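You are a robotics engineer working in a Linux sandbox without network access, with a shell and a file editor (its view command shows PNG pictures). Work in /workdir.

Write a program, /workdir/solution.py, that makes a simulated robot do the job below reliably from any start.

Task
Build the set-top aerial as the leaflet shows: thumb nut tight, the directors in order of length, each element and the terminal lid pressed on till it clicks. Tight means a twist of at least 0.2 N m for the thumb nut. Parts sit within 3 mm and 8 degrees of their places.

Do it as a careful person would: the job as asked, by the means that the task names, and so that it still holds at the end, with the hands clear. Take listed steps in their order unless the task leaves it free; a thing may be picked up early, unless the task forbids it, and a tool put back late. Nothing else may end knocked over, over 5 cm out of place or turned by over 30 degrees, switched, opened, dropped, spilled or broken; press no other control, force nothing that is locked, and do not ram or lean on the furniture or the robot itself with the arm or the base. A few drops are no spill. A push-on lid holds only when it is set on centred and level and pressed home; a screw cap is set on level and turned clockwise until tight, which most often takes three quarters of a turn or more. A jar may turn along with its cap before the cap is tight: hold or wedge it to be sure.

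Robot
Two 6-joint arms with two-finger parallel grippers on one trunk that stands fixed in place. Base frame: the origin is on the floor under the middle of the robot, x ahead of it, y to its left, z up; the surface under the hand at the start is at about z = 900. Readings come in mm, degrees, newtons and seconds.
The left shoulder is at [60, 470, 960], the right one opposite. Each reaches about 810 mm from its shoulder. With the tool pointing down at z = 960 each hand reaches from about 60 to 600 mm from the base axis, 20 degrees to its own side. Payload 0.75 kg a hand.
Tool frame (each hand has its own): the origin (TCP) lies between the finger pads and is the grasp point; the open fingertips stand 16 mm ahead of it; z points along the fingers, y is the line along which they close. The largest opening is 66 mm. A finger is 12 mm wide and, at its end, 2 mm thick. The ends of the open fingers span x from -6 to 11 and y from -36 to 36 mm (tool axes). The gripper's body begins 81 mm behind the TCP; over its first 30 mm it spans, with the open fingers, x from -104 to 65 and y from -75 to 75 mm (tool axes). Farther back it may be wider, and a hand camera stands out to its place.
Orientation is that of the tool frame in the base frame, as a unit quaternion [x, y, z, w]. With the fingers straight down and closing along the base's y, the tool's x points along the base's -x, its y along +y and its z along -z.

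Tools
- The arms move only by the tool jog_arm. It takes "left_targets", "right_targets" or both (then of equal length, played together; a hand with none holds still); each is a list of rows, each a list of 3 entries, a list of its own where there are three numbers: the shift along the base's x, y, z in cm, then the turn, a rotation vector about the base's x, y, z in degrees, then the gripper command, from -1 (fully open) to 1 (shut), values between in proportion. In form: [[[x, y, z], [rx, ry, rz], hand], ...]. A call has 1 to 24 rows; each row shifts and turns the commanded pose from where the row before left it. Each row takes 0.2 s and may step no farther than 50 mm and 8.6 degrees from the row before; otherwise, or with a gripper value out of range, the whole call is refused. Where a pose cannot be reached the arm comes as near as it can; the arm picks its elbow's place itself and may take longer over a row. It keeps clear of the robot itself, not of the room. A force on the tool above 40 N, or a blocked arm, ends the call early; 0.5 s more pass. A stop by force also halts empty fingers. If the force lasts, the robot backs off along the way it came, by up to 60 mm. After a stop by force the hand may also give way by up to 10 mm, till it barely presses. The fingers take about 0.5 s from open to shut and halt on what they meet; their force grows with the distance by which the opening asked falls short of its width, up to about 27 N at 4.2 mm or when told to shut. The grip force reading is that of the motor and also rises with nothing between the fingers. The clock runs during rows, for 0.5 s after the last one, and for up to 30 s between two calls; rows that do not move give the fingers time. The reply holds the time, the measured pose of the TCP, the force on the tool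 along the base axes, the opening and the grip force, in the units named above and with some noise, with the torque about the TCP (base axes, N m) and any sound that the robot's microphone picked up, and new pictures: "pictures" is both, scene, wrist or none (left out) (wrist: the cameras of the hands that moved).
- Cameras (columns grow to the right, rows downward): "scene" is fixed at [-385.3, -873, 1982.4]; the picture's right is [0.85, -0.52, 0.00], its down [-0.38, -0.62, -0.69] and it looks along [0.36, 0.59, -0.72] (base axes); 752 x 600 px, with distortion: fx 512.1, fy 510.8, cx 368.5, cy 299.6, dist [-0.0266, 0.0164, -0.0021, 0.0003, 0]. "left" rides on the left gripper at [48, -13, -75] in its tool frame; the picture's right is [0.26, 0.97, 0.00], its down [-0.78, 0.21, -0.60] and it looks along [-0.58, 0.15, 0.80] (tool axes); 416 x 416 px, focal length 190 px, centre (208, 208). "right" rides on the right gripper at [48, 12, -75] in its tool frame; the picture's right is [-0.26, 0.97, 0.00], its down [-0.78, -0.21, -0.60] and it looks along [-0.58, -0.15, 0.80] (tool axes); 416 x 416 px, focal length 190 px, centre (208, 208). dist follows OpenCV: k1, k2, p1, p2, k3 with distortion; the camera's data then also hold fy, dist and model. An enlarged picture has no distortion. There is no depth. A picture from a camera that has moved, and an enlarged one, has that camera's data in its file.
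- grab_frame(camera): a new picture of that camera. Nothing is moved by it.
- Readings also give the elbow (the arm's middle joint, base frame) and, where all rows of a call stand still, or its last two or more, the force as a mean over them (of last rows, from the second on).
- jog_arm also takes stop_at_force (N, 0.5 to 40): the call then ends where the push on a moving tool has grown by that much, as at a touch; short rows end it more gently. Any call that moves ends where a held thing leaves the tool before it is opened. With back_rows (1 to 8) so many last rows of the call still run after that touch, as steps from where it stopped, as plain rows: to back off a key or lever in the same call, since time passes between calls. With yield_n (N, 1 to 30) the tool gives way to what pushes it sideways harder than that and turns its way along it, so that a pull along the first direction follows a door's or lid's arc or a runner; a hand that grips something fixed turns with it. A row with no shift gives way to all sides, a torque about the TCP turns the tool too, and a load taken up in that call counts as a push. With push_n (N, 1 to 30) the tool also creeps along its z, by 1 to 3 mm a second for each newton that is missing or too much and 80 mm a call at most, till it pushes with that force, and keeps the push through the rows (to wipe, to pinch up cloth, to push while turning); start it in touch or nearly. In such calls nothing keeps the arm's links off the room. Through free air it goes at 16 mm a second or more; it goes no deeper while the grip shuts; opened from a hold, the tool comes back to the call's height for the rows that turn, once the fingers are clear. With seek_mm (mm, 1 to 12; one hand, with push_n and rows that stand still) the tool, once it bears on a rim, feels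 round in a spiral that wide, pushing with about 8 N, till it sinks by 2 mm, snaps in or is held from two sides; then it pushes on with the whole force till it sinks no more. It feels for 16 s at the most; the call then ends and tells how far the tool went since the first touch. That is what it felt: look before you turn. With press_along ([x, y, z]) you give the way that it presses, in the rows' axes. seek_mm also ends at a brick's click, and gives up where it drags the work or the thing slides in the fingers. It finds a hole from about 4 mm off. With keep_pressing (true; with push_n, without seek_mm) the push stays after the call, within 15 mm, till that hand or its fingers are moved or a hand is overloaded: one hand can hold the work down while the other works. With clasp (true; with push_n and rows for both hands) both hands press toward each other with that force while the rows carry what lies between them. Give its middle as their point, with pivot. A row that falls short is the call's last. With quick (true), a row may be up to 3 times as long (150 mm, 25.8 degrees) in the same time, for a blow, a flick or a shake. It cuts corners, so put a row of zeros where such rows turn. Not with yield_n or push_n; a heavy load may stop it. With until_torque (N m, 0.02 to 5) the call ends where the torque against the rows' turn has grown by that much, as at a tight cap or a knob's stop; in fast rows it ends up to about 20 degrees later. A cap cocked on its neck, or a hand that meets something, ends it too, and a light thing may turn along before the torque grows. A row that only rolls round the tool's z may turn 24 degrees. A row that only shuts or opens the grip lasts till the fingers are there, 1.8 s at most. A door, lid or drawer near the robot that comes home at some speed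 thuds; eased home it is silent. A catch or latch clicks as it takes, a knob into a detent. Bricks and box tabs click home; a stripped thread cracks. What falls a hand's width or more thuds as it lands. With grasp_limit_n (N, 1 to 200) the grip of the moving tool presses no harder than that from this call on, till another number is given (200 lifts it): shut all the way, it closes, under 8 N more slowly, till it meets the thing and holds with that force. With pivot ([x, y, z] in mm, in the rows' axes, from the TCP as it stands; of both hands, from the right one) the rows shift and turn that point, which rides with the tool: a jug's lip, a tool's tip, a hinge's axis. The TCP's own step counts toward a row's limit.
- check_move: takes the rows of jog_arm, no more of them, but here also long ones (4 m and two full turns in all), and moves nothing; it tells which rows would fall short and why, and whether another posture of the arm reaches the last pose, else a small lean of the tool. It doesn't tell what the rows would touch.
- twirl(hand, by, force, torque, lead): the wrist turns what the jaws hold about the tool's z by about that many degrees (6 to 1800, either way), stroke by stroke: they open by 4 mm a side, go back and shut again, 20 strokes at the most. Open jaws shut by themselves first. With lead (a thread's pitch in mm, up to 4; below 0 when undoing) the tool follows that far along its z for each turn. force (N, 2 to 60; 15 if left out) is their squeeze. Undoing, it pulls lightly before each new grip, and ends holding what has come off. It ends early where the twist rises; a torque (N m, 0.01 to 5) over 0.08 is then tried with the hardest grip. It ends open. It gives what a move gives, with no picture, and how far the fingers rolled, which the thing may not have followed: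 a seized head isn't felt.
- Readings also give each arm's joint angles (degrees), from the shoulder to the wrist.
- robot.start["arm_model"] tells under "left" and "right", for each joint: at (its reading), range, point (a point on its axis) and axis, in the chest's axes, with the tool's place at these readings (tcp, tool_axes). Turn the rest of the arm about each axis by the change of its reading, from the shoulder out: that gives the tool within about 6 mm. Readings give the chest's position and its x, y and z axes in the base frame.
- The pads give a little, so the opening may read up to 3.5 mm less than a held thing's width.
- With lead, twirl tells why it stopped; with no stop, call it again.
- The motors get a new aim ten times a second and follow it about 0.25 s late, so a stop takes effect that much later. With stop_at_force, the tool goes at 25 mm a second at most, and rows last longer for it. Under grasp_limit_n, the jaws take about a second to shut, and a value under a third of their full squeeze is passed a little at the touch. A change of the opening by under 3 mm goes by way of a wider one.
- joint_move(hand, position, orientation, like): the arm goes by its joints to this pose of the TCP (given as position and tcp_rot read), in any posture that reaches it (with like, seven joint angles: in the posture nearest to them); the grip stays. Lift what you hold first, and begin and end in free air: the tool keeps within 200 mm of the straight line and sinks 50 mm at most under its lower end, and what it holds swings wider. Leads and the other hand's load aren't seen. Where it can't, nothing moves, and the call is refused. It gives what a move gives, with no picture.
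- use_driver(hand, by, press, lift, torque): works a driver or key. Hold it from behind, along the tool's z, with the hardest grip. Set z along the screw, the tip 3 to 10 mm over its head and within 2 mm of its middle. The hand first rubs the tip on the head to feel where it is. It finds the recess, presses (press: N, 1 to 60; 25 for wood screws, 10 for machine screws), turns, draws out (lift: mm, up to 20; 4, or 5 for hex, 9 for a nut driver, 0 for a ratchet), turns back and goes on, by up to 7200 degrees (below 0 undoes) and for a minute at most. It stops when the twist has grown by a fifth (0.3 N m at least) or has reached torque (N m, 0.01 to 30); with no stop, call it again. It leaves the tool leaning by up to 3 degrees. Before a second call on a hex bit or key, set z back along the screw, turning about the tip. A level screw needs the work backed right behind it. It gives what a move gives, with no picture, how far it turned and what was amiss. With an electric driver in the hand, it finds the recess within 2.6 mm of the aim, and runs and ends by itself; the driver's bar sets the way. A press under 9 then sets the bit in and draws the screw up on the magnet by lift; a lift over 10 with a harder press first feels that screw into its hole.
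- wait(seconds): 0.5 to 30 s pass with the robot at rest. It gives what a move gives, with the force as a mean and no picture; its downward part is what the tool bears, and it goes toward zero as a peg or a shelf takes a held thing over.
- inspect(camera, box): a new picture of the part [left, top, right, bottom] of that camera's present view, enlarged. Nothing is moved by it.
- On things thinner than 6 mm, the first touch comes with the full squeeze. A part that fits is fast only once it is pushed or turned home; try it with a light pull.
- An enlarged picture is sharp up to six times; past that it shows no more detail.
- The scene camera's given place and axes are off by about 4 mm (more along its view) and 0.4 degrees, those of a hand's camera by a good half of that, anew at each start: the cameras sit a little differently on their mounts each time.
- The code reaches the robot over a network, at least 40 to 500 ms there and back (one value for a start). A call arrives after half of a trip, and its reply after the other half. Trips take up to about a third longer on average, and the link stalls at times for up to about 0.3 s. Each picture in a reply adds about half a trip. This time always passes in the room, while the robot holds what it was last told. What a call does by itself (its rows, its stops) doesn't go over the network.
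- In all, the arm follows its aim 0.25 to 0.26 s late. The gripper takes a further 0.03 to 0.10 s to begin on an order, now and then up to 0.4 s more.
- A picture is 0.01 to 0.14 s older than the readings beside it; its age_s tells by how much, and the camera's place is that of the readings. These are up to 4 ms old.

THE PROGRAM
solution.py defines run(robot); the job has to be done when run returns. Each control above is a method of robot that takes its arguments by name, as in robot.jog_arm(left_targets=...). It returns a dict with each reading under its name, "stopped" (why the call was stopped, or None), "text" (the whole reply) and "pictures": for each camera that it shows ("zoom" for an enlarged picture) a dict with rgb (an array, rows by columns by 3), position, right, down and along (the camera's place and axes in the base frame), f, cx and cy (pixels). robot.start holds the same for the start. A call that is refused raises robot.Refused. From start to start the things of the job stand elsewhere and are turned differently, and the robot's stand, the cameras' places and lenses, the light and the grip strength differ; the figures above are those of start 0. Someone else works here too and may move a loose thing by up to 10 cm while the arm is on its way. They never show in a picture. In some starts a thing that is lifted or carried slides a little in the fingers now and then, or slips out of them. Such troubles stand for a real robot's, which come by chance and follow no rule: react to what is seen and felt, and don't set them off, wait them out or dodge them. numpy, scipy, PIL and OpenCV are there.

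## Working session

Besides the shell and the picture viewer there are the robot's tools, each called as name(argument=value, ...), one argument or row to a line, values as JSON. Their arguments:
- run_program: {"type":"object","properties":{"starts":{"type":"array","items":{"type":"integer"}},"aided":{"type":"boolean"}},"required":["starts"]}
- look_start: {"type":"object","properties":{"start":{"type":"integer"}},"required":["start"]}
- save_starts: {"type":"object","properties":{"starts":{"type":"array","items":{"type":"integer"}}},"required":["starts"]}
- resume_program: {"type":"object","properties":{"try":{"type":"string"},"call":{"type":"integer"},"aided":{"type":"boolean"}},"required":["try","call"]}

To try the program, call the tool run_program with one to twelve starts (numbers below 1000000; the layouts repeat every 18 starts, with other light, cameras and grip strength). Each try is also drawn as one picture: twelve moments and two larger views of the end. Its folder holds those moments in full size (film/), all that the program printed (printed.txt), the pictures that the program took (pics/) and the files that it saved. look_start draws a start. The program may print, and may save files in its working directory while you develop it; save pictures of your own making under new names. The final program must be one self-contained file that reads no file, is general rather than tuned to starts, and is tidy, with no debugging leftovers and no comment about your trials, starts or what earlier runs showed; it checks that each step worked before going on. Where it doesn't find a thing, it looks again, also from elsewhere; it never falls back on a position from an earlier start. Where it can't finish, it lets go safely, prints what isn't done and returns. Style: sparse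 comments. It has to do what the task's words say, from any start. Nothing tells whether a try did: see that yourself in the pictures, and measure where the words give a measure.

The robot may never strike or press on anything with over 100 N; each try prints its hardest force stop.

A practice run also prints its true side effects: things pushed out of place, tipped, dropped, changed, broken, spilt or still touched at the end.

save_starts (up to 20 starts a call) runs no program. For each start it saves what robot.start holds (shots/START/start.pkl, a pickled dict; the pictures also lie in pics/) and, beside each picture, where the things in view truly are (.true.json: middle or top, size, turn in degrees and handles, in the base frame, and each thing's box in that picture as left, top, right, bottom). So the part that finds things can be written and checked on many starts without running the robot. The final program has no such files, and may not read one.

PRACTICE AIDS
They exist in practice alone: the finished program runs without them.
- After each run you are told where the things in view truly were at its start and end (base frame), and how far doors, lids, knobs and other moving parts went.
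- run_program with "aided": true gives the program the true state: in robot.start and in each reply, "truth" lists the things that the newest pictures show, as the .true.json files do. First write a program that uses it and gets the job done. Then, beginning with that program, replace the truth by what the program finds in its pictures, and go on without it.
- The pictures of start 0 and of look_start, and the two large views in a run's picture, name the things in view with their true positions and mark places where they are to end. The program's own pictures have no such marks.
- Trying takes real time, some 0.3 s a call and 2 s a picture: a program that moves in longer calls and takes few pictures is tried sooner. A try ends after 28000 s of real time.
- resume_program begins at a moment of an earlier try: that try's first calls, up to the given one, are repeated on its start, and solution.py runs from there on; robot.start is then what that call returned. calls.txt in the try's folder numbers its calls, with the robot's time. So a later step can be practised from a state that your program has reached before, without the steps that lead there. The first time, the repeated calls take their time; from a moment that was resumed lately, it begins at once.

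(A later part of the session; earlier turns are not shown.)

```bash
cd /workdir; cat src/i_*.py src/j_*.py src/k_*.py
```

```text
# ---------------------------------------------------------------- keeping clear

FINGER_BALLS = np.array([(x, y + radius, z, radius) for xs, y, z, radius in [
    ((-0.5, 3.5, 7.5), 0, 15, 1.2), ((-1.5, 3, 7.7), 0.3, 10.5, 2.1), ((-2.8, 2.5, 7.7), 0.8, 4.5, 3),
    ((-3.5, 7.5), 1.7, -4, 4.4), ((-6.5, 7.5), 3, -16, 6.2), ((-9.5, 9.5), 4.5, -31, 8.5),
    ((-11, 11), 6.3, -48, 11), ((-8, 8), 7, -68, 11)] for x in xs])
PALM_BALLS = np.array([(x, y, -94, 18) for x in (-15, 15) for y in (-62, -33, 33, 62)] + [
    (0, 0, -112, 36), (0, 0, -150, 38), (0, 0, -195, 45), (-45, 0, -120, 33), (-75, 0, -120, 34), (45, 0, -92, 27)])
PLATFORM_FRONT, PLATFORM_TOP = 190.0, 960.0
FAR = 45.0


def hand_balls(opening):
    """Balls (x, y, z, radius) that fill the hand, in the tool frame."""
    finger = FINGER_BALLS + (0, opening / 2, 0, 0)
    return np.r_[finger, finger * (1, -1, 1, 1), PALM_BALLS]


def placed(T, balls):
    centres = apply(T, balls[:, :3])
    return np.concatenate([centres, np.broadcast_to(balls[:, 3:], centres.shape[:-1] + (1,))], -1)


def arm_balls(arm, q, cargo):
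    """The balls that ride with the tool, then those of the arm's links, for joint angles q."""
    elbow, wrist, tool = forward(q, arm.base, arm.side)
    link = np.outer(np.arange(-300, -40, 50), (0, 0, 1, 0)) + (0, 0, 0, 42)
    return np.concatenate([placed(tool, cargo), placed(wrist, link), placed(elbow, link[2:] - (60, 0, 0, 0))], -2)


def cargo_of(arm):
    held = placed(arm.held.local, arm.held.shape.balls) if arm.held else np.zeros((0, 4))
    return np.r_[hand_balls(max(arm.width, arm.opening)), held]


def gaps(balls, others):
    """Each ball's distance to the nearest of the others."""
    flat = balls.reshape(-1, 4)
    return ((cdist(flat[:, :3], others[:, :3]) - others[:, 3]).min(1) - flat[:, 3]).reshape(balls.shape[:-1])


class Room:
    """The table's front edge, and the distance to everything on the table that is no part of the job."""

    STEP, HEIGHT = 10, 250

    def __init__(self, ground, edge, bodies, views):
        self.edge, skip = edge, self.STEP // ground.STEP
        grid, taken = ground.grid[::skip, ::skip], ground.covered(edge, bodies, 30)[::skip, ::skip]
        taken = ndimage.binary_fill_holes(ndimage.grey_closing(taken.astype(np.uint8), 6))
        heights = taken * np.minimum(80 + 25 * ndimage.distance_transform_edt(taken), self.HEIGHT)
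        for cap in self.bottle_caps(views):
            heights[norm(grid[..., :2] - cap[:2]) < 36] = cap[2] + 15 - TABLE
        self.field = ndimage.distance_transform_edt(np.arange(0, 350, self.STEP) >= heights[..., None], self.STEP) - 3

    def bottle_caps(self, views):
        """A clear bottle shows only as a coloured cap that hangs in the air."""
        low, high = np.r_[WORK_LOW[:2], TABLE + 140], np.r_[620, WORK_HIGH[1], TABLE + self.HEIGHT]
        votes = Votes(views, [PAINTS["warm"], PAINTS["cool"]], low, high, 8)
        sure = (votes.shares.sum(-1) > 0.55) & (votes.witnesses > 2)
        labels, _ = ndimage.label(sure, np.ones((3, 3, 3)))
        return [votes.grid[box][sure[box]].mean(0) for box in ndimage.find_objects(labels) if sure[box].sum() > 30]

    def inset(self, points):
        """How far points lie behind the table's front edge."""
        return (points - self.edge[:3, 3]) @ self.edge[:3, 0]

    def clutter(self, points):
        cells = np.moveaxis(points - np.r_[WORK_LOW[:2], TABLE], -1, 0) / self.STEP
        platform = np.maximum(points[..., 0] - PLATFORM_FRONT, points[..., 2] - PLATFORM_TOP)
        pole = norm(points[..., :2]) - 80
        return np.minimum.reduce([ndimage.map_coordinates(self.field, cells, order=1, mode="nearest"), platform, pole])


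class Obstacles:
    """The room, some bodies and some balls, as they stand at one moment."""

    def __init__(self, room, bodies, balls=()):
        self.room, self.balls = room, balls
        self.solids = [(body.shape, inv(body.pose)) for body in bodies]
        skins = [apply(body.pose, body.shape.cloud) for body in bodies]
        self.owners = np.repeat(np.arange(len(skins)), [len(skin) for skin in skins])
        self.tree = cKDTree(np.concatenate(skins))

    def from_bodies(self, points):
        distance, nearest = self.tree.query(points, distance_upper_bound=2 * FAR, eps=0.05)
        close = np.nonzero(distance < 8)[0]
        owners = self.owners[nearest[close]]
        for owner in np.unique(owners):
            (shape, back), index = self.solids[owner], close[owners == owner]
            distance[index] = shape.distance(apply(back, points[index]))
        return distance

    def clearance(self, balls, floor=TABLE):
        """Each ball's distance to the nearest obstacle."""
        flat = balls.reshape(-1, 4)
        points = flat[:, :3]
        free = np.minimum.reduce([self.from_bodies(points), self.room.clutter(points) - 6, points[:, 2] - floor])
        free -= flat[:, 3]
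        if len(self.balls):
            near = np.all((points > self.balls[:, :3].min(0) - 140) & (points < self.balls[:, :3].max(0) + 140), 1)
            free[near] = np.minimum(free[near], gaps(flat[near], self.balls))
        return np.minimum(free, FAR).reshape(balls.shape[:-1])

    def spare(self, arm, tools, cargo):
        """The clearance of each tool pose beyond what is wanted: more for the bulky parts than for the fingertips."""
        spare, reached = np.full(tools.shape[:-2], -99.0), arm.margin(tools) > 0
        if reached.any():
            balls = arm_balls(arm, arm.ik(tools[reached]), cargo)
            spare[reached] = (self.clearance(balls) - np.minimum(0.35 * balls[..., 3], 7)).min(-1)
        return spare


class Route:
    """Joint angles to pass through, so that the arm and what it holds stay clear on the way to a goal."""

    MARGIN = 22.0
    LEVERS = np.array([1, 1, 0.8, 0.4, 0.4, 0.3])

    def __init__(self, arm, goal, obstacles):
        self.arm, self.obstacles, self.cargo = arm, obstacles, cargo_of(arm)
        self.ends = np.array([arm.q, arm.ik(goal)])
        self.end_balls = arm_balls(arm, self.ends, self.cargo)
        self.end_clearance = obstacles.clearance(self.end_balls)
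        self.end_inset = obstacles.room.inset(arm.fk(self.ends)[:, :3, 3]).min()

    def free(self, q, growth):
        balls = arm_balls(self.arm, q, self.cargo)
        away = norm(balls[:, None, :, :3] - self.end_balls[..., :3])
        wanted = np.minimum((0.8 * self.end_clearance - 1.5 + growth * away).min(1), self.MARGIN)
        wanted = np.minimum(wanted, (self.end_clearance - 1 + growth * away).min(1))
        over_table = self.obstacles.room.inset(balls[:, 0, :3]) > min(self.end_inset - 15, 50)
        return np.all(self.obstacles.clearance(balls) >= wanted, 1) & (over_table | (not self.arm.held))

    def passable(self, a, b, growth):
        rough = arm_balls(self.arm, np.linspace(a, b, 6), self.cargo[::3])
        steps = np.linspace(a, b, 3 + int(norm(np.diff(rough, axis=0)).sum(0).max() / 9))[1:-1]
        return self.free(steps[::6], growth).all() and self.free(steps, growth).all()

    def stations(self, count):
        """Places to pass through: above and behind both ends, and scattered between them."""
        tools = self.arm.fk(self.ends)
        near = [self.arm.ik(shift(z=up) @ tools @ shift(z=-back))
                for up, back in ((30, 0), (70, 0), (120, 0), (170, 0), (0, 40), (0, 90), (60, 60))]
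        near += [self.ends - (0, lean, -bend, 0, 0, 0) for lean, bend in ((10, 0), (22, 0), (15, 15), (30, 20))]
        near = np.concatenate(near)
        near = near[np.isfinite(near).all(1)]
        a, b = near[CHANCE.integers(len(near), size=(2, count))]
        scatter = CHANCE.normal(size=(count, 6)) / self.LEVERS * CHANCE.uniform(0, 5 + count / 30, (count, 1))
        q = np.r_[near, a + (b - a) * np.clip(CHANCE.uniform(-0.7, 1.2, (count, 6)), 0, 1) + scatter]
        return q[np.all((q > JOINT_LOW + 3) & (q < JOINT_HIGH - 3), 1)]

    def find(self):
        if self.passable(*self.ends, 0.15):
            return self.ends[1:]
        for count, growth in ((60, 0.15), (250, 0.08), (500, 0.03)):
            nodes = self.stations(count)
            nodes = np.r_[self.ends, nodes[self.free(nodes, growth)]]
            lengths = cdist(nodes * self.LEVERS, nodes * self.LEVERS) + 12
            for _ in range(count):
                before = dijkstra(lengths, indices=0, return_predecessors=True)[1]
                chain = [1]
                while chain[0] > 0:
                    chain.insert(0, before[chain[0]])
                if chain[0] < 0:
                    break
                legs = (leg for leg in zip(chain, chain[1:]) if not self.passable(*nodes[list(leg)], growth))
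                blocked = next(legs, None)
                if blocked is None:
                    return nodes[chain[1:]]
                lengths[blocked] = lengths[blocked[::-1]] = np.inf
                lengths[list(blocked)] += 3
        raise NoWay(f"no free way for the {self.arm.name} arm")


# ---------------------------------------------------------------- grasps

FINGERTIP = np.array([3.2, 0, 16])
HAND_OVER = 3.0  # the cost of passing a part to the other hand


def grasps_at(centre, closing, width, tilts, cost=0.0, firm=True, depth=5.0, approach=-EZ):
    """Tool poses that close on a point; a firm grasp is one with which the part can be seated."""
    for tilt, y in itertools.product(tilts, (closing, -closing)):
        z = rot(tilt * closing) @ approach
        yield pose(centre, np.c_[np.cross(y, z), y, z]) @ pose(depth * EZ - FINGERTIP), width, cost, firm


def rod_grasps(centre, width, rolls):
    for roll in rolls:
        turned = rot(roll * EY)
        yield from grasps_at(centre, turned @ EX, width, np.sign(centre[1]) * np.array([20, 0, -20, -35, -50]),
                             cost=abs(centre[1]) / 100, firm=False, approach=-turned @ EZ)


def list_grasps(name):
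    above, below = np.arange(-70, 71, 10), np.arange(90, 271, 15)
    if name == "foot":
        yield from grasps_at((0, 0, 33), EX, 37.9, above, depth=9)
        yield from grasps_at((0, 0, 33), EY, 31.8, above, depth=9)
    elif name == "mast":
        yield from grasps_at((0, 0, 95), EY, 23.8, above, depth=6.5)
        yield from grasps_at((0, 0, 92), EX, 39.7, above, 0.7)
        for closing, width in ((EX, 19.6), (EY, 13.6)):
            yield from grasps_at((0, 0, 68), closing, width, (-90, -75, 75, 90), 0.3)
            yield from grasps_at((0, 0, 25), closing, width, range(60, 301, 15), 0.5, firm=False)
    elif name == "boom":
        for x in (-80, -45, -12, 10, 45, 80):
            for roll in (0, 90, 180, 270):
                turned = rot(roll * EX)
                yield from grasps_at((x, 0, 7.5) + 2.5 * turned @ EZ, turned @ EY, 15, above[1::1 + (roll > 0)],
                                     abs(x + 5) / 40, firm=abs(x) < 20 and not roll, depth=6, approach=-turned @ EZ)
    elif name == "nut":
        for closing in ring(1, 12, 0, start=15)[:6]:
            yield from grasps_at((0, 0, 10), closing, 24.8, range(-45, 46, 15))
            yield from grasps_at((0, 0, 9), closing, 24.8, range(90, 271, 30), firm=False, depth=3)
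    elif name == "lid":
        for closing, width in ((EX, 33.8), (EY, 43.8)):
            yield from grasps_at((0, 0, 6.5), closing, width, above, depth=4)
            yield from grasps_at((0, 0, 3.5), closing, width, below, firm=False, depth=4)
    elif name == "reflector":
        yield from grasps_at((0, 0, 55), EX, 11.8, above, 0.3, depth=7)
        yield from grasps_at((0, 0, 38), EX, 11.8, above, depth=7)
        yield from grasps_at((0, 0, 49), EY, 17.6, (-105, -90, -75, -60, 60, 75, 90, 105), 0.5, depth=3)
        for y in (-80, -45, 45, 80):
            yield from rod_grasps((0, y, 63), 6, [0])
    elif name == "dipole":
        yield from grasps_at((0, 0, 14), EX, 32, above, depth=7)
        yield from grasps_at((0, 0, 12), EX, 32, below, firm=False)
        for y in (-85, -50, 50, 85):
            yield from rod_grasps((0, y, 8.2), 27, (0, 180))
            yield from rod_grasps((11, y, 8.2), 5, (60, 90, 120))
            yield from rod_grasps((-11, y, 8.2), 5, (-60, -90, -120))
    else:
        yield from grasps_at((0, 0, 8.5), EX, 18, above)
        yield from grasps_at((0, 0, 5), EX, 18, below, firm=False)
        for y in (40, DIRECTORS[name] / 2 - 16):
            for side in (-1, 1):
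                yield from rod_grasps((0, side * y, 7), 5, range(0, 360, 45))


@functools.cache
class Grasps:
    """The ways to hold a part, and which two of them leave room for each other."""

    def __init__(self, name, shape):
        usable = [grasp for grasp in list_grasps(name) if self.clears(shape, *grasp[:2])]
        self.tools, self.widths, self.costs, self.firm = map(np.array, zip(*usable))
        self.balls = np.array([self.bulk(tool, width) for tool, width in zip(self.tools, self.widths)])

    @staticmethod
    def clears(shape, tool, width):
        way = tool @ pose(np.outer((0, 10, 22, 35), -EZ))
        balls = np.r_[placed(tool[None], hand_balls(width + 4)), placed(way, hand_balls(width + SLACK))]
        return np.all(shape.distance(balls[..., :3]) > balls[..., 3])

    @staticmethod
    def bulk(tool, width):
        balls = hand_balls(width + SLACK / 2)
        return placed(tool, balls[(balls[:, 3] > 4) | (np.arange(len(balls)) % 2 == 0)] * (1, 1, 1, 1.2) + (0, 0, 0, 2))

    def apart_from(self, balls):
        return gaps(self.balls, balls).min(1) > 0

    def apart(self):
        return np.array([self.apart_from(balls) for balls in self.balls])

    def relayed(self, costs):
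        """Costs by arm and grasp, where the part may change hands up to twice on the way."""
        for _ in range(2):
            costs = np.minimum(costs, HAND_OVER + np.where(self.apart, (costs + self.costs)[::-1, None], np.inf).min(-1))
        return costs


def strain(arm, tools):
    """The cost of working in these poses: it grows near the joints' limits and with the hand's tilt."""
    margin = arm.margin(tools)
    return np.where(margin > 0, 1.5 * np.exp(-np.abs(margin) / 8) + 0.7 * (1 + tools[..., 2, 2]), np.inf)


def access(arm, tools, widths, obstacles, rise, tolerance=0.0):
    """The cost of coming to these poses with open fingers and of rising from them, or the other way round."""
    cost, widths = strain(arm, tools) + strain(arm, shift(z=rise) @ tools), np.broadcast_to(widths, tools.shape[:-2])
    for width in np.unique(widths[np.isfinite(cost)]):
        chosen, spare = (widths == width) & np.isfinite(cost), np.full(cost.shape, FAR)
        for up, back in ((0, 0), (0, 14), (0, 35), (rise / 2, 0), (rise, 0)):
            live = chosen & (spare > -tolerance)
            hand = hand_balls(min(width + SLACK * (up == 0), FULL_OPENING))
            spare[live] = np.minimum(spare[live], obstacles.spare(arm, shift(z=up) @ tools[live] @ shift(z=-back), hand))
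        cost += np.where(spare > -tolerance, 2 * np.exp(-np.maximum(spare, -1) / 2), np.inf)
    return cost / 2


# ---------------------------------------------------------------- moving about and looking

SURVEY = [  # the left hand's x, y, z, yaw, pitch and roll; the right hand mirrors them
    (260, 150, 1135, 10, -10, 0), (330, 200, 1135, -60, 0, -12), (360, 330, 1150, -75, -12, -8),
    (370, 470, 1180, -65, 0, -12), (340, 600, 1190, -80, -15, 0), (260, 620, 1190, -10, -18, 0),
    (330, 480, 1180, 5, 0, 10), (290, 340, 1150, -5, -22, -8), (370, 540, 1190, 70, -8, 10),
    (370, 400, 1160, 80, -15, 5), (360, 260, 1140, 65, 0, 12)]
SURVEY_MIDDLE = [(320, 110, 1125, 75, 0, 20), (290, 30, 1125, 0, -15, 20)]
REST = (270, 370, 1190, -25, -18, 0)
SURE = 0.36  # the support above which a fit is believed


def mirrored(arm, x, y, z, yaw, pitch, roll):
    return shift(x, arm.side * y, z) @ fingers_down(arm.side * yaw, pitch, arm.side * roll)


def balls_of(arm):
    return arm_balls(arm, arm.q, cargo_of(arm))


def heart(body):
    """The point of a part that is looked at."""
    return apply(body.pose, MARKS[body.name][1]) if body.name in MARKS else body.middle


class Workplace(Rig):
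    """The robot together with what it knows of the table."""

    def __init__(self, robot):
        super().__init__(robot)
        self.bodies = {name: Body(name, shape) for name, shape in part_shapes().items()}
        self.room, self.calibration, self.setbacks = None, None, 0

    def others(self, *bodies):
        return [body for body in self.bodies.values() if body.local is not None and body not in bodies]

    def obstacles(self, *without, extra=(), beside=None):
        standing_about = [body for body in self.others(*without) if not body.holder]
        return Obstacles(self.room, [*standing_about, *extra], balls_of(beside) if beside else ())

    def travel(self, arm, goal):
        for _ in range(3):
            stations = Route(arm, goal, self.obstacles(beside=self.other(arm))).find()
            arm.follow([q for a, b in zip([arm.q, *stations], stations) for q in arm.arc(a, b)])
            if norm(offset(arm.tool, goal)[:3]) < 20:
                return
        raise Trouble(f"the {arm.name} arm is held up")

    def rest(self, arm):
        self.travel(arm, mirrored(arm, *REST))

    def move(self, arm, goal):
        """Takes the tool to a pose; the other arm makes room if it is in the way."""
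        other = self.other(arm)
        if arm.margin(goal) < -8:
            raise Trouble(f"the {arm.name} arm does not reach")
        if not other.held and gaps(arm_balls(arm, arm.ik(goal), cargo_of(arm)), balls_of(other)).min() < 70:
            self.rest(other)
        try:
            self.travel(arm, goal)
        except NoWay:
            if other.held:
                raise
            self.rest(other)
            self.travel(arm, goal)

    def photograph(self, arm):
        return View(arm, self.call("grab_frame", camera=arm.name)["pictures"][arm.name])

    def zoom(self, arm, point, radius):
        local = apply(inv(arm.tool @ arm.mount), point)
        half = np.clip(arm.f * radius * norm(local) / local[2] ** 2, 32, arm.centre.min() - 1)
        middle = np.clip(arm.centre + arm.f * local[:2] / local[2], half, 2 * arm.centre - half)
        box = np.r_[middle - half, middle + half].tolist()
        return View(arm, self.call("inspect", camera=arm.name, box=box)["pictures"]["zoom"])

    def viewpoint(self, arm, point, radius, earlier, elevation, subjects):
        """The cost of the arm's best pose to look at a point from, and that pose."""
        other, distance = self.other(arm), np.clip(120 + 1.6 * radius, 220, 420)
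        yaw, dip, roll, away = CHANCE.uniform((0, 12, 0, 0.7 * distance), (360, 88, 360, 560), (7000, 4)).T
        cameras = pose(point) @ spin(2, yaw) @ spin(1, 90 + dip) @ spin(2, roll) @ pose(np.outer(away, -EZ))
        tools = cameras @ spin(0, -35) @ inv(arm.mount)
        if angle(apply(inv(arm.tool @ arm.mount @ spin(0, 35)), point) * (0.5, 1, 1), EZ) < 9:
            tools[0] = arm.tool
        tools = tools[(arm.margin(tools) > 4) & (tools[:, 2, 3] > TABLE + 70)][:500]
        balls = arm_balls(arm, arm.ik(tools), hand_balls(FULL_OPENING))
        tools = tools[(self.obstacles().clearance(balls).min(1) > 28) & (gaps(balls, balls_of(other)).min(1) > 70)]
        if not len(tools):
            return np.inf, None
        eyes, spots = (tools @ arm.mount)[:, :3, 3], point + np.r_[ring(14, 5, 0), ring(5, 3, 12)]
        hidden = np.zeros((len(spots), len(eyes)), bool)
        for body in [*self.others(*subjects), Body("hand", hand_shape(round(other.width)), other.tool)]:
            back = inv(body.pose)
            hidden |= [body.shape.hides(apply(back, eyes), spot) for spot in apply(back, spots)]
        cost = (4 * hidden.mean(0) + np.abs(norm(eyes - point) - distance) / 250 + strain(arm, tools) / 2
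                + np.abs(90 - angle(eyes - point, EZ) - elevation) / 40
                + np.sqrt(norm((arm.ik(tools) - arm.q) * Route.LEVERS)) / 18
                + sum(2 * np.maximum(1 - angle(eyes - point, view.eye - point) / 60, 0) for view in earlier))
        return cost.min(), tools[cost.argmin()]

    def look(self, point, radius, earlier=(), elevation=55, subjects=(), arms=None):
        """An enlarged view of a place from a free hand, from another side than the earlier views."""
        arms = arms or [arm for arm in self.arms if not arm.held]
        options = [(*self.viewpoint(arm, point, radius, earlier, elevation, subjects), arm) for arm in arms]
        _, tool, arm = min(options, key=lambda option: option[0])
        if tool is None:
            raise Trouble("no place to look from")
        if norm(offset(tool, arm.tool)) > 0.5:
            self.travel(arm, tool)
        return self.zoom(arm, point, radius)

    def sweep(self):
        """Takes both hands over the whole table, picturing it from many sides."""
        views = []
        stops = [(self.arms, stop) for stop in SURVEY]
        stops += [([arm], stop) for arm in self.arms for stop in (*SURVEY_MIDDLE, REST)]
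        for arms, stop in stops:
            self.play({arm: arm.rows(arm.arc(arm.q, arm.ik(mirrored(arm, *stop)))) for arm in arms})
            views += [self.photograph(arm) for arm in arms if stop is not REST]
        return views

    def survey(self):
        """Calibrates the arms and finds the parts and the clutter."""
        views = self.sweep()
        self.calibration = Calibration(self.arms, views)
        top, ground = TopView(views, 12), TopView(views, 2)
        for name in FLAT:
            self.bodies[name].adopt(identify_flat(self.bodies[name], top, views, self.others()))
        edge = ground.front_edge()
        votes = Votes(views, [PAINTS[paint] for paint, _, _ in MARKS.values()], WORK_LOW, WORK_HIGH, 6)
        votes.shares[ground.covered(edge, self.others(), 70)[ground.cells(votes.grid)]] = 0
        votes.shares[apply(inv(edge), votes.grid)[..., 0] < -12] = 0
        for name in ("foot", "boom", *MARKS):
            body = self.bodies[name]
            if name in MARKS:
                for guess in identify(body, votes.marks(name)[:12], views, self.others())[:1]:
                    body.adopt(guess)
            if body.support > SURE:
                votes.erase(body)
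        grounded = [self.bodies[name] for name in ("foot", *BOARDS)]
        self.calibration.refine(grounded + [body for body in self.others(*grounded) if body.support > SURE], views, grounded)
        self.room = Room(ground, edge, self.others(), views)
        for body in self.bodies.values():
            body.traces = []
        for name in MARKS:
            if self.bodies[name].support < 0.5:
                self.locate(self.bodies[name])

    def examine(self, body, earlier):
        """Looks closely at where a loose part is thought to be, and tells whether it is there."""
        radius, views = np.clip(norm(body.shape.high) + 12, 40, 240 if body.name in FLAT else 100), []
        for _ in range(2):
            views.append(self.look(body.middle, radius, views, subjects=[body]))
        earlier += views
        others, tries = self.others(body), [body]
        for guess in tries:
            guess = polished(guess, views, others)
            if min(guess.score, guess.support) > SURE + 0.1 * (len(earlier) > 2 or norm(guess.middle - body.middle) > 6):
                body.adopt(guess)
                return True
            if len(tries) == 1 and body.name in MARKS:
                tries += self.candidates(body, earlier, heart(body), 60)[:1]
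        return False

    def candidates(self, body, views, centre, radius):
        others = self.others(body)
        if body.name in FLAT:
            return [identify_flat(body, TopView(views, 12), views, others)]
        low, high = np.r_[centre[:2] - radius, TABLE + 3], np.r_[centre[:2] + radius, TABLE + 165]
        votes = Votes(views, [PAINTS[MARKS[body.name][0]]], low, high, 5)
        for other in others:
            votes.erase(other)
        marks = votes.marks(body.name)
        return identify(body, marks[(self.room.clutter(marks) > 0) & (self.room.inset(marks) > -12)][:6], views, others)

    def locate(self, body):
        """Finds a loose part: where it was last, else near there, else anywhere on the table."""
        if body.holder:
            return
        views, places = [], [(self.room.edge[0, 3] + 130, y) for y in (-100, 150, -350, 400, -600, 600)]
        if body.local is not None:
            if self.examine(body, views):
                return
            places = [body.middle[:2]] * 2 + sorted(places, key=lambda place: norm(place - body.middle[:2]))
        for place in places:
            body.local, centre, views = None, np.r_[place, TABLE + 15], views[-12:]
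            for count in range(4):
                views.append(self.look(centre, 190, views[len(views) - count:], 65))
            for guess in self.candidates(body, views, centre, 230)[:2]:
                body.adopt(guess)
                if guess.score > 0.35 and self.examine(body, views):
                    return
        body.local = None
        raise Trouble(f"the {body.name} is nowhere to be seen")
```

```bash
cd /workdir; cat src/l_*.py src/m_*.py
```

```text
# ---------------------------------------------------------------- handling parts

RISES = {"foot": 0, "mast": 46, "boom": 46, "nut": 27}  # how far a part is lifted straight up from where it sits
TRIES = 6


def rise_of(body):
    return RISES.get(body.name, 24)


class Handler(Workplace):
    """Picks parts up, passes them from hand to hand and puts them down."""

    def reach_costs(self, body, places, obstacles, usable=True):
        """By arm, place and grasp: the cost of taking the part from that place, or of leaving it there."""
        grasps = Grasps(body.name, body.shape)
        usable = np.broadcast_to(usable, grasps.firm.shape)
        costs = np.full((2, len(places), len(usable)), np.inf)
        costs[:, :, usable] = [access(arm, places[:, None] @ grasps.tools[usable], grasps.widths[usable], obstacles,
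                                      rise_of(body)) for arm in self.arms]
        return costs

    def pick_costs(self, body, obstacles):
        return self.reach_costs(body, body.pose[None], obstacles)[:, 0]

    def lying_on(self, body):
        """The other bodies that the part would catch on when lifted."""
        way = (apply(body.pose, body.shape.cloud) + np.outer(np.arange(4, 40, 6), EZ)[:, None]).reshape(-1, 3)
        tree = cKDTree(way)
        return [other for other in self.others(body) if other.name in MARKS
                and tree.query(apply(other.pose, other.shape.cloud), distance_upper_bound=9)[0].min() < 6]

    def approach(self, arm, body, grasp, width):
        arm.opening = min(width + SLACK, FULL_OPENING)
        self.move(arm, body.pose @ grasp @ shift(z=-35))
        return self.zoom(arm, apply(body.pose @ grasp, FINGERTIP), np.clip(body.shape.high.max(), 35, 70))

    def close_on(self, arm, body, grasp, width):
        arm.settle(body.pose @ grasp @ shift(z=-20), 1.5)
        arm.settle(body.pose @ grasp, step=6)
        error = offset(inv(body.pose @ grasp) @ arm.tool, np.eye(4)) * (1, 0, 1, 0, 1, 0)
        arm.set_opening(0)
        if abs(arm.width + 0.7 - width) > 3:
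            arm.set_opening(max(width, arm.width) + SLACK)
            arm.back_off()
            raise Trouble(f"the fingers missed the {body.name}")
        arm.take(body, inv(grasp @ nudged(np.eye(4), error)))

    def grip(self, arm, body, grasp, width):
        """Takes hold of a loose part, after a last look that it is still there."""
        view, guess = self.approach(arm, body, grasp, width), body.at(body.local)
        fit([guess], [view, *body.supports], self.others(body), (4, 2, 1.5), leeway=(4, 4, 4, 1.5, 1.5, 3))
        if guess.supports.get(view, 0) < 0.4 * body.support:
            raise Trouble(f"the {body.name} is not where it was")
        body.local, body.supports = guess.local, {}
        self.close_on(arm, body, grasp, width)

    def feel(self, body, views):
        """Finds how a held part sits: it may have slid or swung between the fingers."""
        pivot, down = pose(FINGERTIP - 5 * EZ), unit(-body.holder.tool[2, :3] * (1, 0, 1) + 0.3 * EZ)
        tries = []
        for turns, slides in (((0, 7, -7, 16, -16), (0, 6, 12)), (np.r_[-84:-20:12, 24:90:12], (0, 7))):
            for turn, slide in itertools.product(turns, slides):
                guess = body.at(pose(slide * down) @ pivot @ spin(1, turn) @ inv(pivot) @ body.local)
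                fit([guess], views, self.others(body), (4, 2, 1.2), leeway=(5, 1.5, 5, 1.5, 3 * len(views), 1.5))
                change = offset(guess.local @ inv(body.local) @ pivot, pivot) * (1.5, 1.5, 1.5, 1, 1, 1)
                guess.score = guess.support - min(norm(change) / 90, 0.25) / len(views) ** 2
                tries.append(guess)
            if best(tries).support > SURE or len(views) < 2:
                break
        body.adopt(best(tries))

    def meeting(self, body, wanted):
        """A pose in the air for the giving hand, and the grasp with which the other hand takes the part there."""
        grasps, giver, obstacles = Grasps(body.name, body.shape), body.holder, self.obstacles()
        taker = self.other(giver)
        room = gaps(grasps.balls, grasps.bulk(inv(body.local), giver.width)).min(1)
        wanted = np.where(room > -3, wanted + np.exp(-room / 8), np.inf)
        options = np.argsort(wanted)[:min(40, np.isfinite(wanted).sum())]
        x, y, z, yaw, tilt, roll = CHANCE.uniform((280, -160, 1010, 0, 0, 0), (480, 160, 1200, 360, 100, 360), (9000, 6)).T
        tools = pose(np.c_[x, y, z]) @ fingers_down(yaw, tilt) @ spin(2, roll)
        tools = tools[(giver.margin(tools) > 3) & (self.room.inset((tools @ body.local)[:, :3, 3]) > 70)]
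        takes = (tools @ body.local)[:, None] @ grasps.tools[options]
        cost = (strain(giver, tools) + strain(giver, tools @ shift(z=-35)) + tools[:, 2, 3] / 200)[:, None]
        cost = (cost + strain(taker, takes) + strain(taker, takes @ shift(z=-35))) / 2 + wanted[options]
        for i, j in zip(*np.unravel_index(np.argsort(cost, None)[:min(1500, np.isfinite(cost).sum())], cost.shape)):
            way, hand = takes[i, j] @ pose(np.outer((0, 35), -EZ)), hand_balls(grasps.widths[options[j]] + SLACK)
            giving = arm_balls(giver, giver.ik(tools[i]), hand_balls(giver.width))
            if (obstacles.spare(giver, tools[i][None], cargo_of(giver))[0] > 15
                    and obstacles.spare(taker, way, hand).min() > 15
                    and gaps(arm_balls(taker, taker.ik(way), hand), giving).min() > 2):
                return tools[i], options[j]
        raise NoWay(f"the hands cannot pass the {body.name}")

    def hand_over(self, body, wanted):
        grasps, giver = Grasps(body.name, body.shape), body.holder
        taker, (tool, index) = self.other(giver), self.meeting(body, wanted)
        self.move(giver, tool)
        own = self.zoom(giver, heart(body), 80)
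        self.feel(body, [own, self.look(heart(body), 90, [own], 30, [body])])
        view = self.approach(taker, body, grasps.tools[index], grasps.widths[index])
        self.feel(body, [view, self.zoom(giver, heart(body), 60)])
        self.close_on(taker, body, grasps.tools[index], grasps.widths[index])
        giver.let_go()
        giver.back_off()
        return index

    def pick_up(self, body, onward):
        grasps = Grasps(body.name, body.shape)
        total = self.pick_costs(body, self.obstacles(body)) + onward
        if not np.isfinite(total.min()):
            raise NoGrasp(f"no grasp serves for the {body.name}")
        side, index = np.unravel_index(total.argmin(), total.shape)
        arm = self.arms[side]
        self.grip(arm, body, grasps.tools[index], grasps.widths[index])
        arm.follow(arm.line(shift(z=rise_of(body) + 4) @ arm.tool, 8))
        return index

    def fetch(self, body, places):
        """Takes a fresh grasp of a part, one with a finite cost at the places, and returns its index."""
        grasps = Grasps(body.name, body.shape)
        onward = grasps.relayed(places)
        wanted = onward + grasps.costs + self.whims(onward.shape)
        index = None if body.holder else self.pick_up(body, wanted)
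        while True:
            side = self.arms.index(body.holder)
            if index is not None and places[side, index] <= onward[side, index]:
                return index
            index = self.hand_over(body, wanted[1 - side])

    def whims(self, shape):
        """After setbacks, chance has a say in the choices, so that a failed way is not just repeated."""
        return CHANCE.uniform(0, 0.5 * self.setbacks + 1e-6, shape)

    def carry(self, body, places):
        """Brings a held part over the handiest of the places, and returns that place's index."""
        arm = body.holder
        cost = access(arm, places @ inv(body.local), arm.width, self.obstacles(), rise_of(body), tolerance=3)
        if not np.isfinite(cost.min()):
            raise NoWay(f"the {body.name} sits badly in the fingers")
        self.move(arm, shift(z=rise_of(body)) @ places[cost.argmin()] @ inv(body.local))
        return cost.argmin()

    def free_spots(self, body, obstacles, count=60):
        """Poses in which the part stands clear on the table or on a board's plate."""
        shape, here = body.shape, np.r_[body.pose[:2, 3], heading(body.pose[:3, 0])]
        x, y, yaw = np.r_[CHANCE.uniform((250, -700, 0), (560, 700, 360), (2500, 3)),
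                          here + CHANCE.normal(size=(500, 3)) * (50, 150, 15)].T
        spots = pose(np.c_[x, y, 0 * x + TABLE - shape.low[2]]) @ spin(2, yaw)
        for board in map(self.bodies.get, BOARDS):
            inside = np.abs(apply(inv(board.pose), spots[:, :3, 3])[:, :2]) < board.shape.high[:2] - 25
            spots[inside.all(1), 2, 3] += FLOORS[1] * (body.name != "boom")
        inset = self.room.inset(apply(spots, shape.corners))
        spots = spots[(inset.min(1) > 15) & (self.room.inset(spots[:, :3, 3]) > 40)]
        spots = spots[np.min([norm(spots[:, :2, 3] - arm.shoulder[:2]) for arm in self.arms], 0) < 600]
        for balls in (shape.balls[::7], shape.balls):
            spots = spots[obstacles.clearance(placed(shift(z=16) @ spots, balls)).min(1, initial=FAR) > 13]
        return CHANCE.permutation(spots)[:count]

    def put_down(self, body, spots):
        arm = body.holder
        spot = spots[self.carry(body, spots)]
        self.feel(body, [self.zoom(arm, apply(arm.tool, FINGERTIP), 80)])
        arm.settle(shift(z=10) @ spot @ inv(body.local), 1.5)
        arm.follow(arm.line(shift(z=-1.5) @ spot @ inv(body.local), 3), free=False)
        arm.let_go()
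        arm.back_off()

    def move_aside(self, body, ghosts, onward):
        """Stands a part on a free spot, clear of the ghosts, from which it can go on at the onward costs."""
        grasps, obstacles = Grasps(body.name, body.shape), self.obstacles(body, extra=ghosts)
        spots = self.free_spots(body, obstacles)
        if not len(spots):
            raise NoWay(f"no free spot for the {body.name}")
        there = self.reach_costs(body, spots, obstacles, grasps.firm | (body.name == "boom") & (grasps.tools[:, 2, 2] < -0.6))
        there += (np.minimum((there + (grasps.costs + onward)[:, None]).min((0, 2)), 12)
                  + 2 * np.exp(-self.room.inset(spots[:, :3, 3]) / 40))[:, None]
        index = self.fetch(body, there.min(1))
        cost = there[self.arms.index(body.holder), :, index]
        self.put_down(body, spots[cost <= cost.min() + 0.5])

    def empty_hands(self, keep):
        """Sets down what the hands hold: upright if the grasp allows it, else as it hangs."""
        for arm in self.arms:
            if arm.held and not any(arm.held is thing for thing in keep):
                body, obstacles = arm.held, self.obstacles()
                spots = self.free_spots(body, obstacles, 200)
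                if not np.isfinite(access(arm, spots @ inv(body.local), arm.width, obstacles, rise_of(body))).any():
                    hanging = fingers_down() @ pose(R=body.local[:3, :3])
                    bulk = np.r_[body.shape.corners, apply(inv(body.local), FINGERTIP + 3 * EZ)[None]]
                    spots = shift(z=body.shape.low[2] - apply(hanging, bulk)[:, 2].min()) @ spots @ hanging
                    spots = spots[obstacles.clearance(placed(spots, body.shape.balls)).min(1) > -2]
                self.put_down(body, spots)

    def withdraw(self):
        """Draws the hands back from whatever they are close to."""
        for arm in self.arms:
            if self.obstacles(beside=self.other(arm)).clearance(balls_of(arm)).min() > 10:
                continue
            if arm.held and arm.held.name != "foot":
                arm.follow(arm.line(shift(z=rise_of(arm.held)) @ arm.tool, 6))
            else:
                arm.let_go()
                arm.back_off()

    def persist(self, step, *arguments):
        """Does a step, starting over after each setback, and after every other one with empty hands."""
        for setbacks in range(TRIES):
            try:
                self.setbacks = setbacks
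                if setbacks:
                    self.withdraw()
                self.empty_hands(arguments if setbacks % 2 else ())
                return step(*arguments)
            except Trouble as trouble:
                if setbacks == TRIES - 1:
                    raise
                print(f"Trying again: {trouble}.")


# ---------------------------------------------------------------- a place to build

MOVING_ASIDE = 2.5  # the cost of standing a part elsewhere first


def screwing_pose(arm, nut, turn=0.0):
    """The hand straight over the nut, with the fingertips low on its head."""
    place = nut[..., :3, 3] + 22.5 * EZ
    return pose(place) @ fingers_down(heading(place - arm.shoulder) + turn)


def sliding_way(start, site, timing=1.0, count=25):
    way, share = offset(site, start)[..., None, :], np.linspace(0, 1, count)
    turn = heading(start[:3, 0]) + ((way[..., 5] + 90) % 180 - 90) * share ** timing
    return pose(np.r_[start[:2, 3], TABLE] + way[..., :3] * np.outer(share, (1, 1, 0))) @ spin(2, turn)


def swept(body, way):
    """Whether the foot, or the hand that slides it, would come near a body on this way."""
    local = apply(inv(way), apply(body.pose, thinned(body.shape.cloud, 20)))[..., :2]
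    return norm(np.maximum(np.abs(local) - (98, 30), 0)).min((-1, -2)) < (70 if body.name == "mast" else 43)


class SitePlanner(Handler):
    """Slides the foot to where the arms reach every seat, and clears what would be in the way there."""

    def ghosts(self, site, before=None):
        """The aerial as it will stand when a given part's turn has come."""
        poses = layout(site)
        return [self.bodies[name].at(poses[name]) for name in itertools.takewhile(lambda name: name != before, poses)]

    def seat_costs(self, body, seat, obstacles):
        return self.reach_costs(body, alike(body.name, seat), obstacles, Grasps(body.name, body.shape).firm).min(1)

    def onward_costs(self, body, site):
        obstacles = Obstacles(self.room, self.ghosts(site, body.name))
        return Grasps(body.name, body.shape).relayed(self.seat_costs(body, layout(site)[body.name], obstacles))

    def among(self, *bodies):
        return Obstacles(self.room, [*map(self.bodies.get, BOARDS), *bodies])

    def site_costs(self, sites, holding):
        """A rough measure of the work and the risk of building at each site, given the costs of holding the parts."""
        foot, poses = self.bodies["foot"], layout(sites)
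        way = sliding_way(foot.pose, sites, count=5)
        cost = 2 * np.min([strain(arm, shift(z=40) @ screwing_pose(arm, poses["nut"])) for arm in self.arms], 0)
        cost += np.sqrt(norm(offset(way[:, -1], way[:, 0]))) / 8
        cost += np.maximum(5 - self.room.inset(apply(sites, foot.shape.corners)).min(1), 0) / 10
        for name in SEATS:
            body = self.bodies[name]
            grasps = Grasps(name, body.shape)
            tools = alike(name, poses[name])[:, ::1 + 3 * (name == "nut"), None] @ grasps.tools[grasps.firm]
            seating = np.stack([strain(arm, shift(z=rise_of(body)) @ tools).min(1) for arm in self.arms], 1)
            cost += (seating + np.minimum(holding[name] + grasps.costs, 9)[:, grasps.firm]).min((1, 2))
            beside = norm(np.maximum(np.abs(apply(inv(poses["boom"]), heart(body))[:, :2]) - (215, 0), 0))
            shaded = np.clip((130 - beside) / 60, 0, 1) * (name not in ("mast", "boom"))
            cost += MOVING_ASIDE * np.maximum(swept(body, way), shaded) * {"boom": 2, "reflector": 5}.get(name, 1)
            cost += np.clip(1 - self.room.inset(poses[name][:, :3, 3]) / 60, 0, 1.5)
        return cost

    def choose_site(self):
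        """The foot's pose to build at, and the way to slide it there."""
        foot, fixed = self.bodies["foot"], self.among()
        rim = foot.shape.balls[foot.shape.balls[:, 2] < 9][::2]
        x, y, yaw = np.array(list(itertools.product(range(260, 570, 15), range(-500, 420, 20), range(0, 360, 15)))).T
        sites = np.r_[alike("foot", foot.pose), pose(np.c_[x, y, 0 * x + TABLE]) @ spin(2, yaw)]
        nuts = sites @ layout(np.eye(4))["nut"]
        sites = sites[np.max([arm.margin(screwing_pose(arm, nuts)) for arm in self.arms], 0) > 0]
        for balls in (rim[::16], rim[::4], rim):
            sites = sites[self.room.inset(apply(sites, balls[:, :3])).min(1) > -45]
            sites = sites[fixed.clearance(placed(sites, balls), floor=0).min(1) > 6]
        holding = {name: Grasps(name, self.bodies[name].shape).relayed(self.pick_costs(self.bodies[name], fixed))
                   for name in SEATS}
        cost = np.concatenate([[], *(self.site_costs(sites[i:i + 200], holding) for i in range(0, len(sites), 200))])
        for site in sites[np.argsort(cost)[:np.isfinite(cost).sum()]]:
            if min(self.room.clutter(apply(ghost.pose, ghost.shape.corners)).min() for ghost in self.ghosts(site)[1:]) < 25:
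                continue
            for timing in (1, 0.4, 2.5):
                way = sliding_way(foot.pose, site, timing)
                clearance = fixed.clearance(placed(way, rim), floor=0).min(1)
                if clearance.min() > min(3, clearance[0] - 2) and all(
                        np.isfinite(self.onward_costs(self.bodies[name], site)).any() for name in SEATS):
                    return site, way
        raise Trouble("there is no place to build the aerial")

    def clear(self, body, site, way=()):
        self.locate(body)
        for other in self.lying_on(body):
            if body not in self.lying_on(other):
                self.clear(other, site, way)
        ghosts = self.ghosts(site, body.name) + [self.bodies["foot"].at(where) for where in way[::3]]
        self.move_aside(body, ghosts, self.onward_costs(body, site))

    def in_the_way(self, body, site, way):
        onward = self.onward_costs(body, site) + Grasps(body.name, body.shape).costs
        now, later = ((self.pick_costs(body, self.among(*ghosts)) + onward).min()
                      for ghosts in ([], self.ghosts(site, body.name)))
        return later >= now + MOVING_ASIDE or swept(body, way) or body in self.lying_on(self.bodies["boom"])

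    def slide(self, way):
        """Drags the foot by its socket as far along the way as one grasp allows, and returns the rest of the way."""
        foot = self.bodies["foot"]
        grasps = Grasps("foot", foot.shape)
        way = way @ spin(2, 180 * (angle(way[0, :3, 0], foot.pose[:3, 0]) > 90))
        costs = self.reach_costs(foot, way, self.obstacles(foot))
        stretch = np.isfinite(np.cumsum(costs, 1))
        merit = stretch.sum(1) - np.where(stretch, costs, 0).max(1) - self.whims(costs[:, 0].shape)
        side, index = np.unravel_index(merit.argmax(), merit.shape)
        arm, count = self.arms[side], stretch[side, :, index].sum()
        if count < 2:
            raise NoGrasp("no grasp serves for the foot")
        self.rest(self.other(arm))
        self.grip(arm, foot, grasps.tools[index], grasps.widths[index])
        tools = way[:count] @ inv(levelled(foot.pose, TABLE)) @ arm.tool
        arm.follow(arm.ik(tools), free=False)
        aim = tools[-1]
        for _ in range(4):
            lag = offset(tools[-1], arm.tool) * (1, 1, 0, 0, 0, 1)
            aim = nudged(aim, lag * min(0.9, 12 / norm(lag)))
            if norm(lag) > 4:
                arm.follow(arm.line(aim)[-1:], free=False)
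        for _ in range(2):
            arm.push((0, 0, 0))
        arm.let_go()
        arm.back_off()
        return way[count - 1:]

    def set_foot(self):
        foot = self.bodies["foot"]
        site, way = self.choose_site()
        for body in map(self.bodies.get, (*MARKS, "boom")):
            if self.in_the_way(body, site, way):
                self.persist(self.clear, body, site, way)
        for slides in range(6):
            self.locate(foot)
            foot.local = foot.local @ spin(2, 180 * (angle(site[:3, 0], foot.pose[:3, 0]) > 90))
            if norm(offset(foot.pose, site) * (1, 1, 0, 0, 0, 2)) < 8 + 4 * slides:
                return
            if len(way) < 2 or norm(offset(foot.pose, way[0])[:2]) > 15:
                way = sliding_way(foot.pose, site)
            way = self.slide(way)
        raise Trouble("the foot is not in its place")
```

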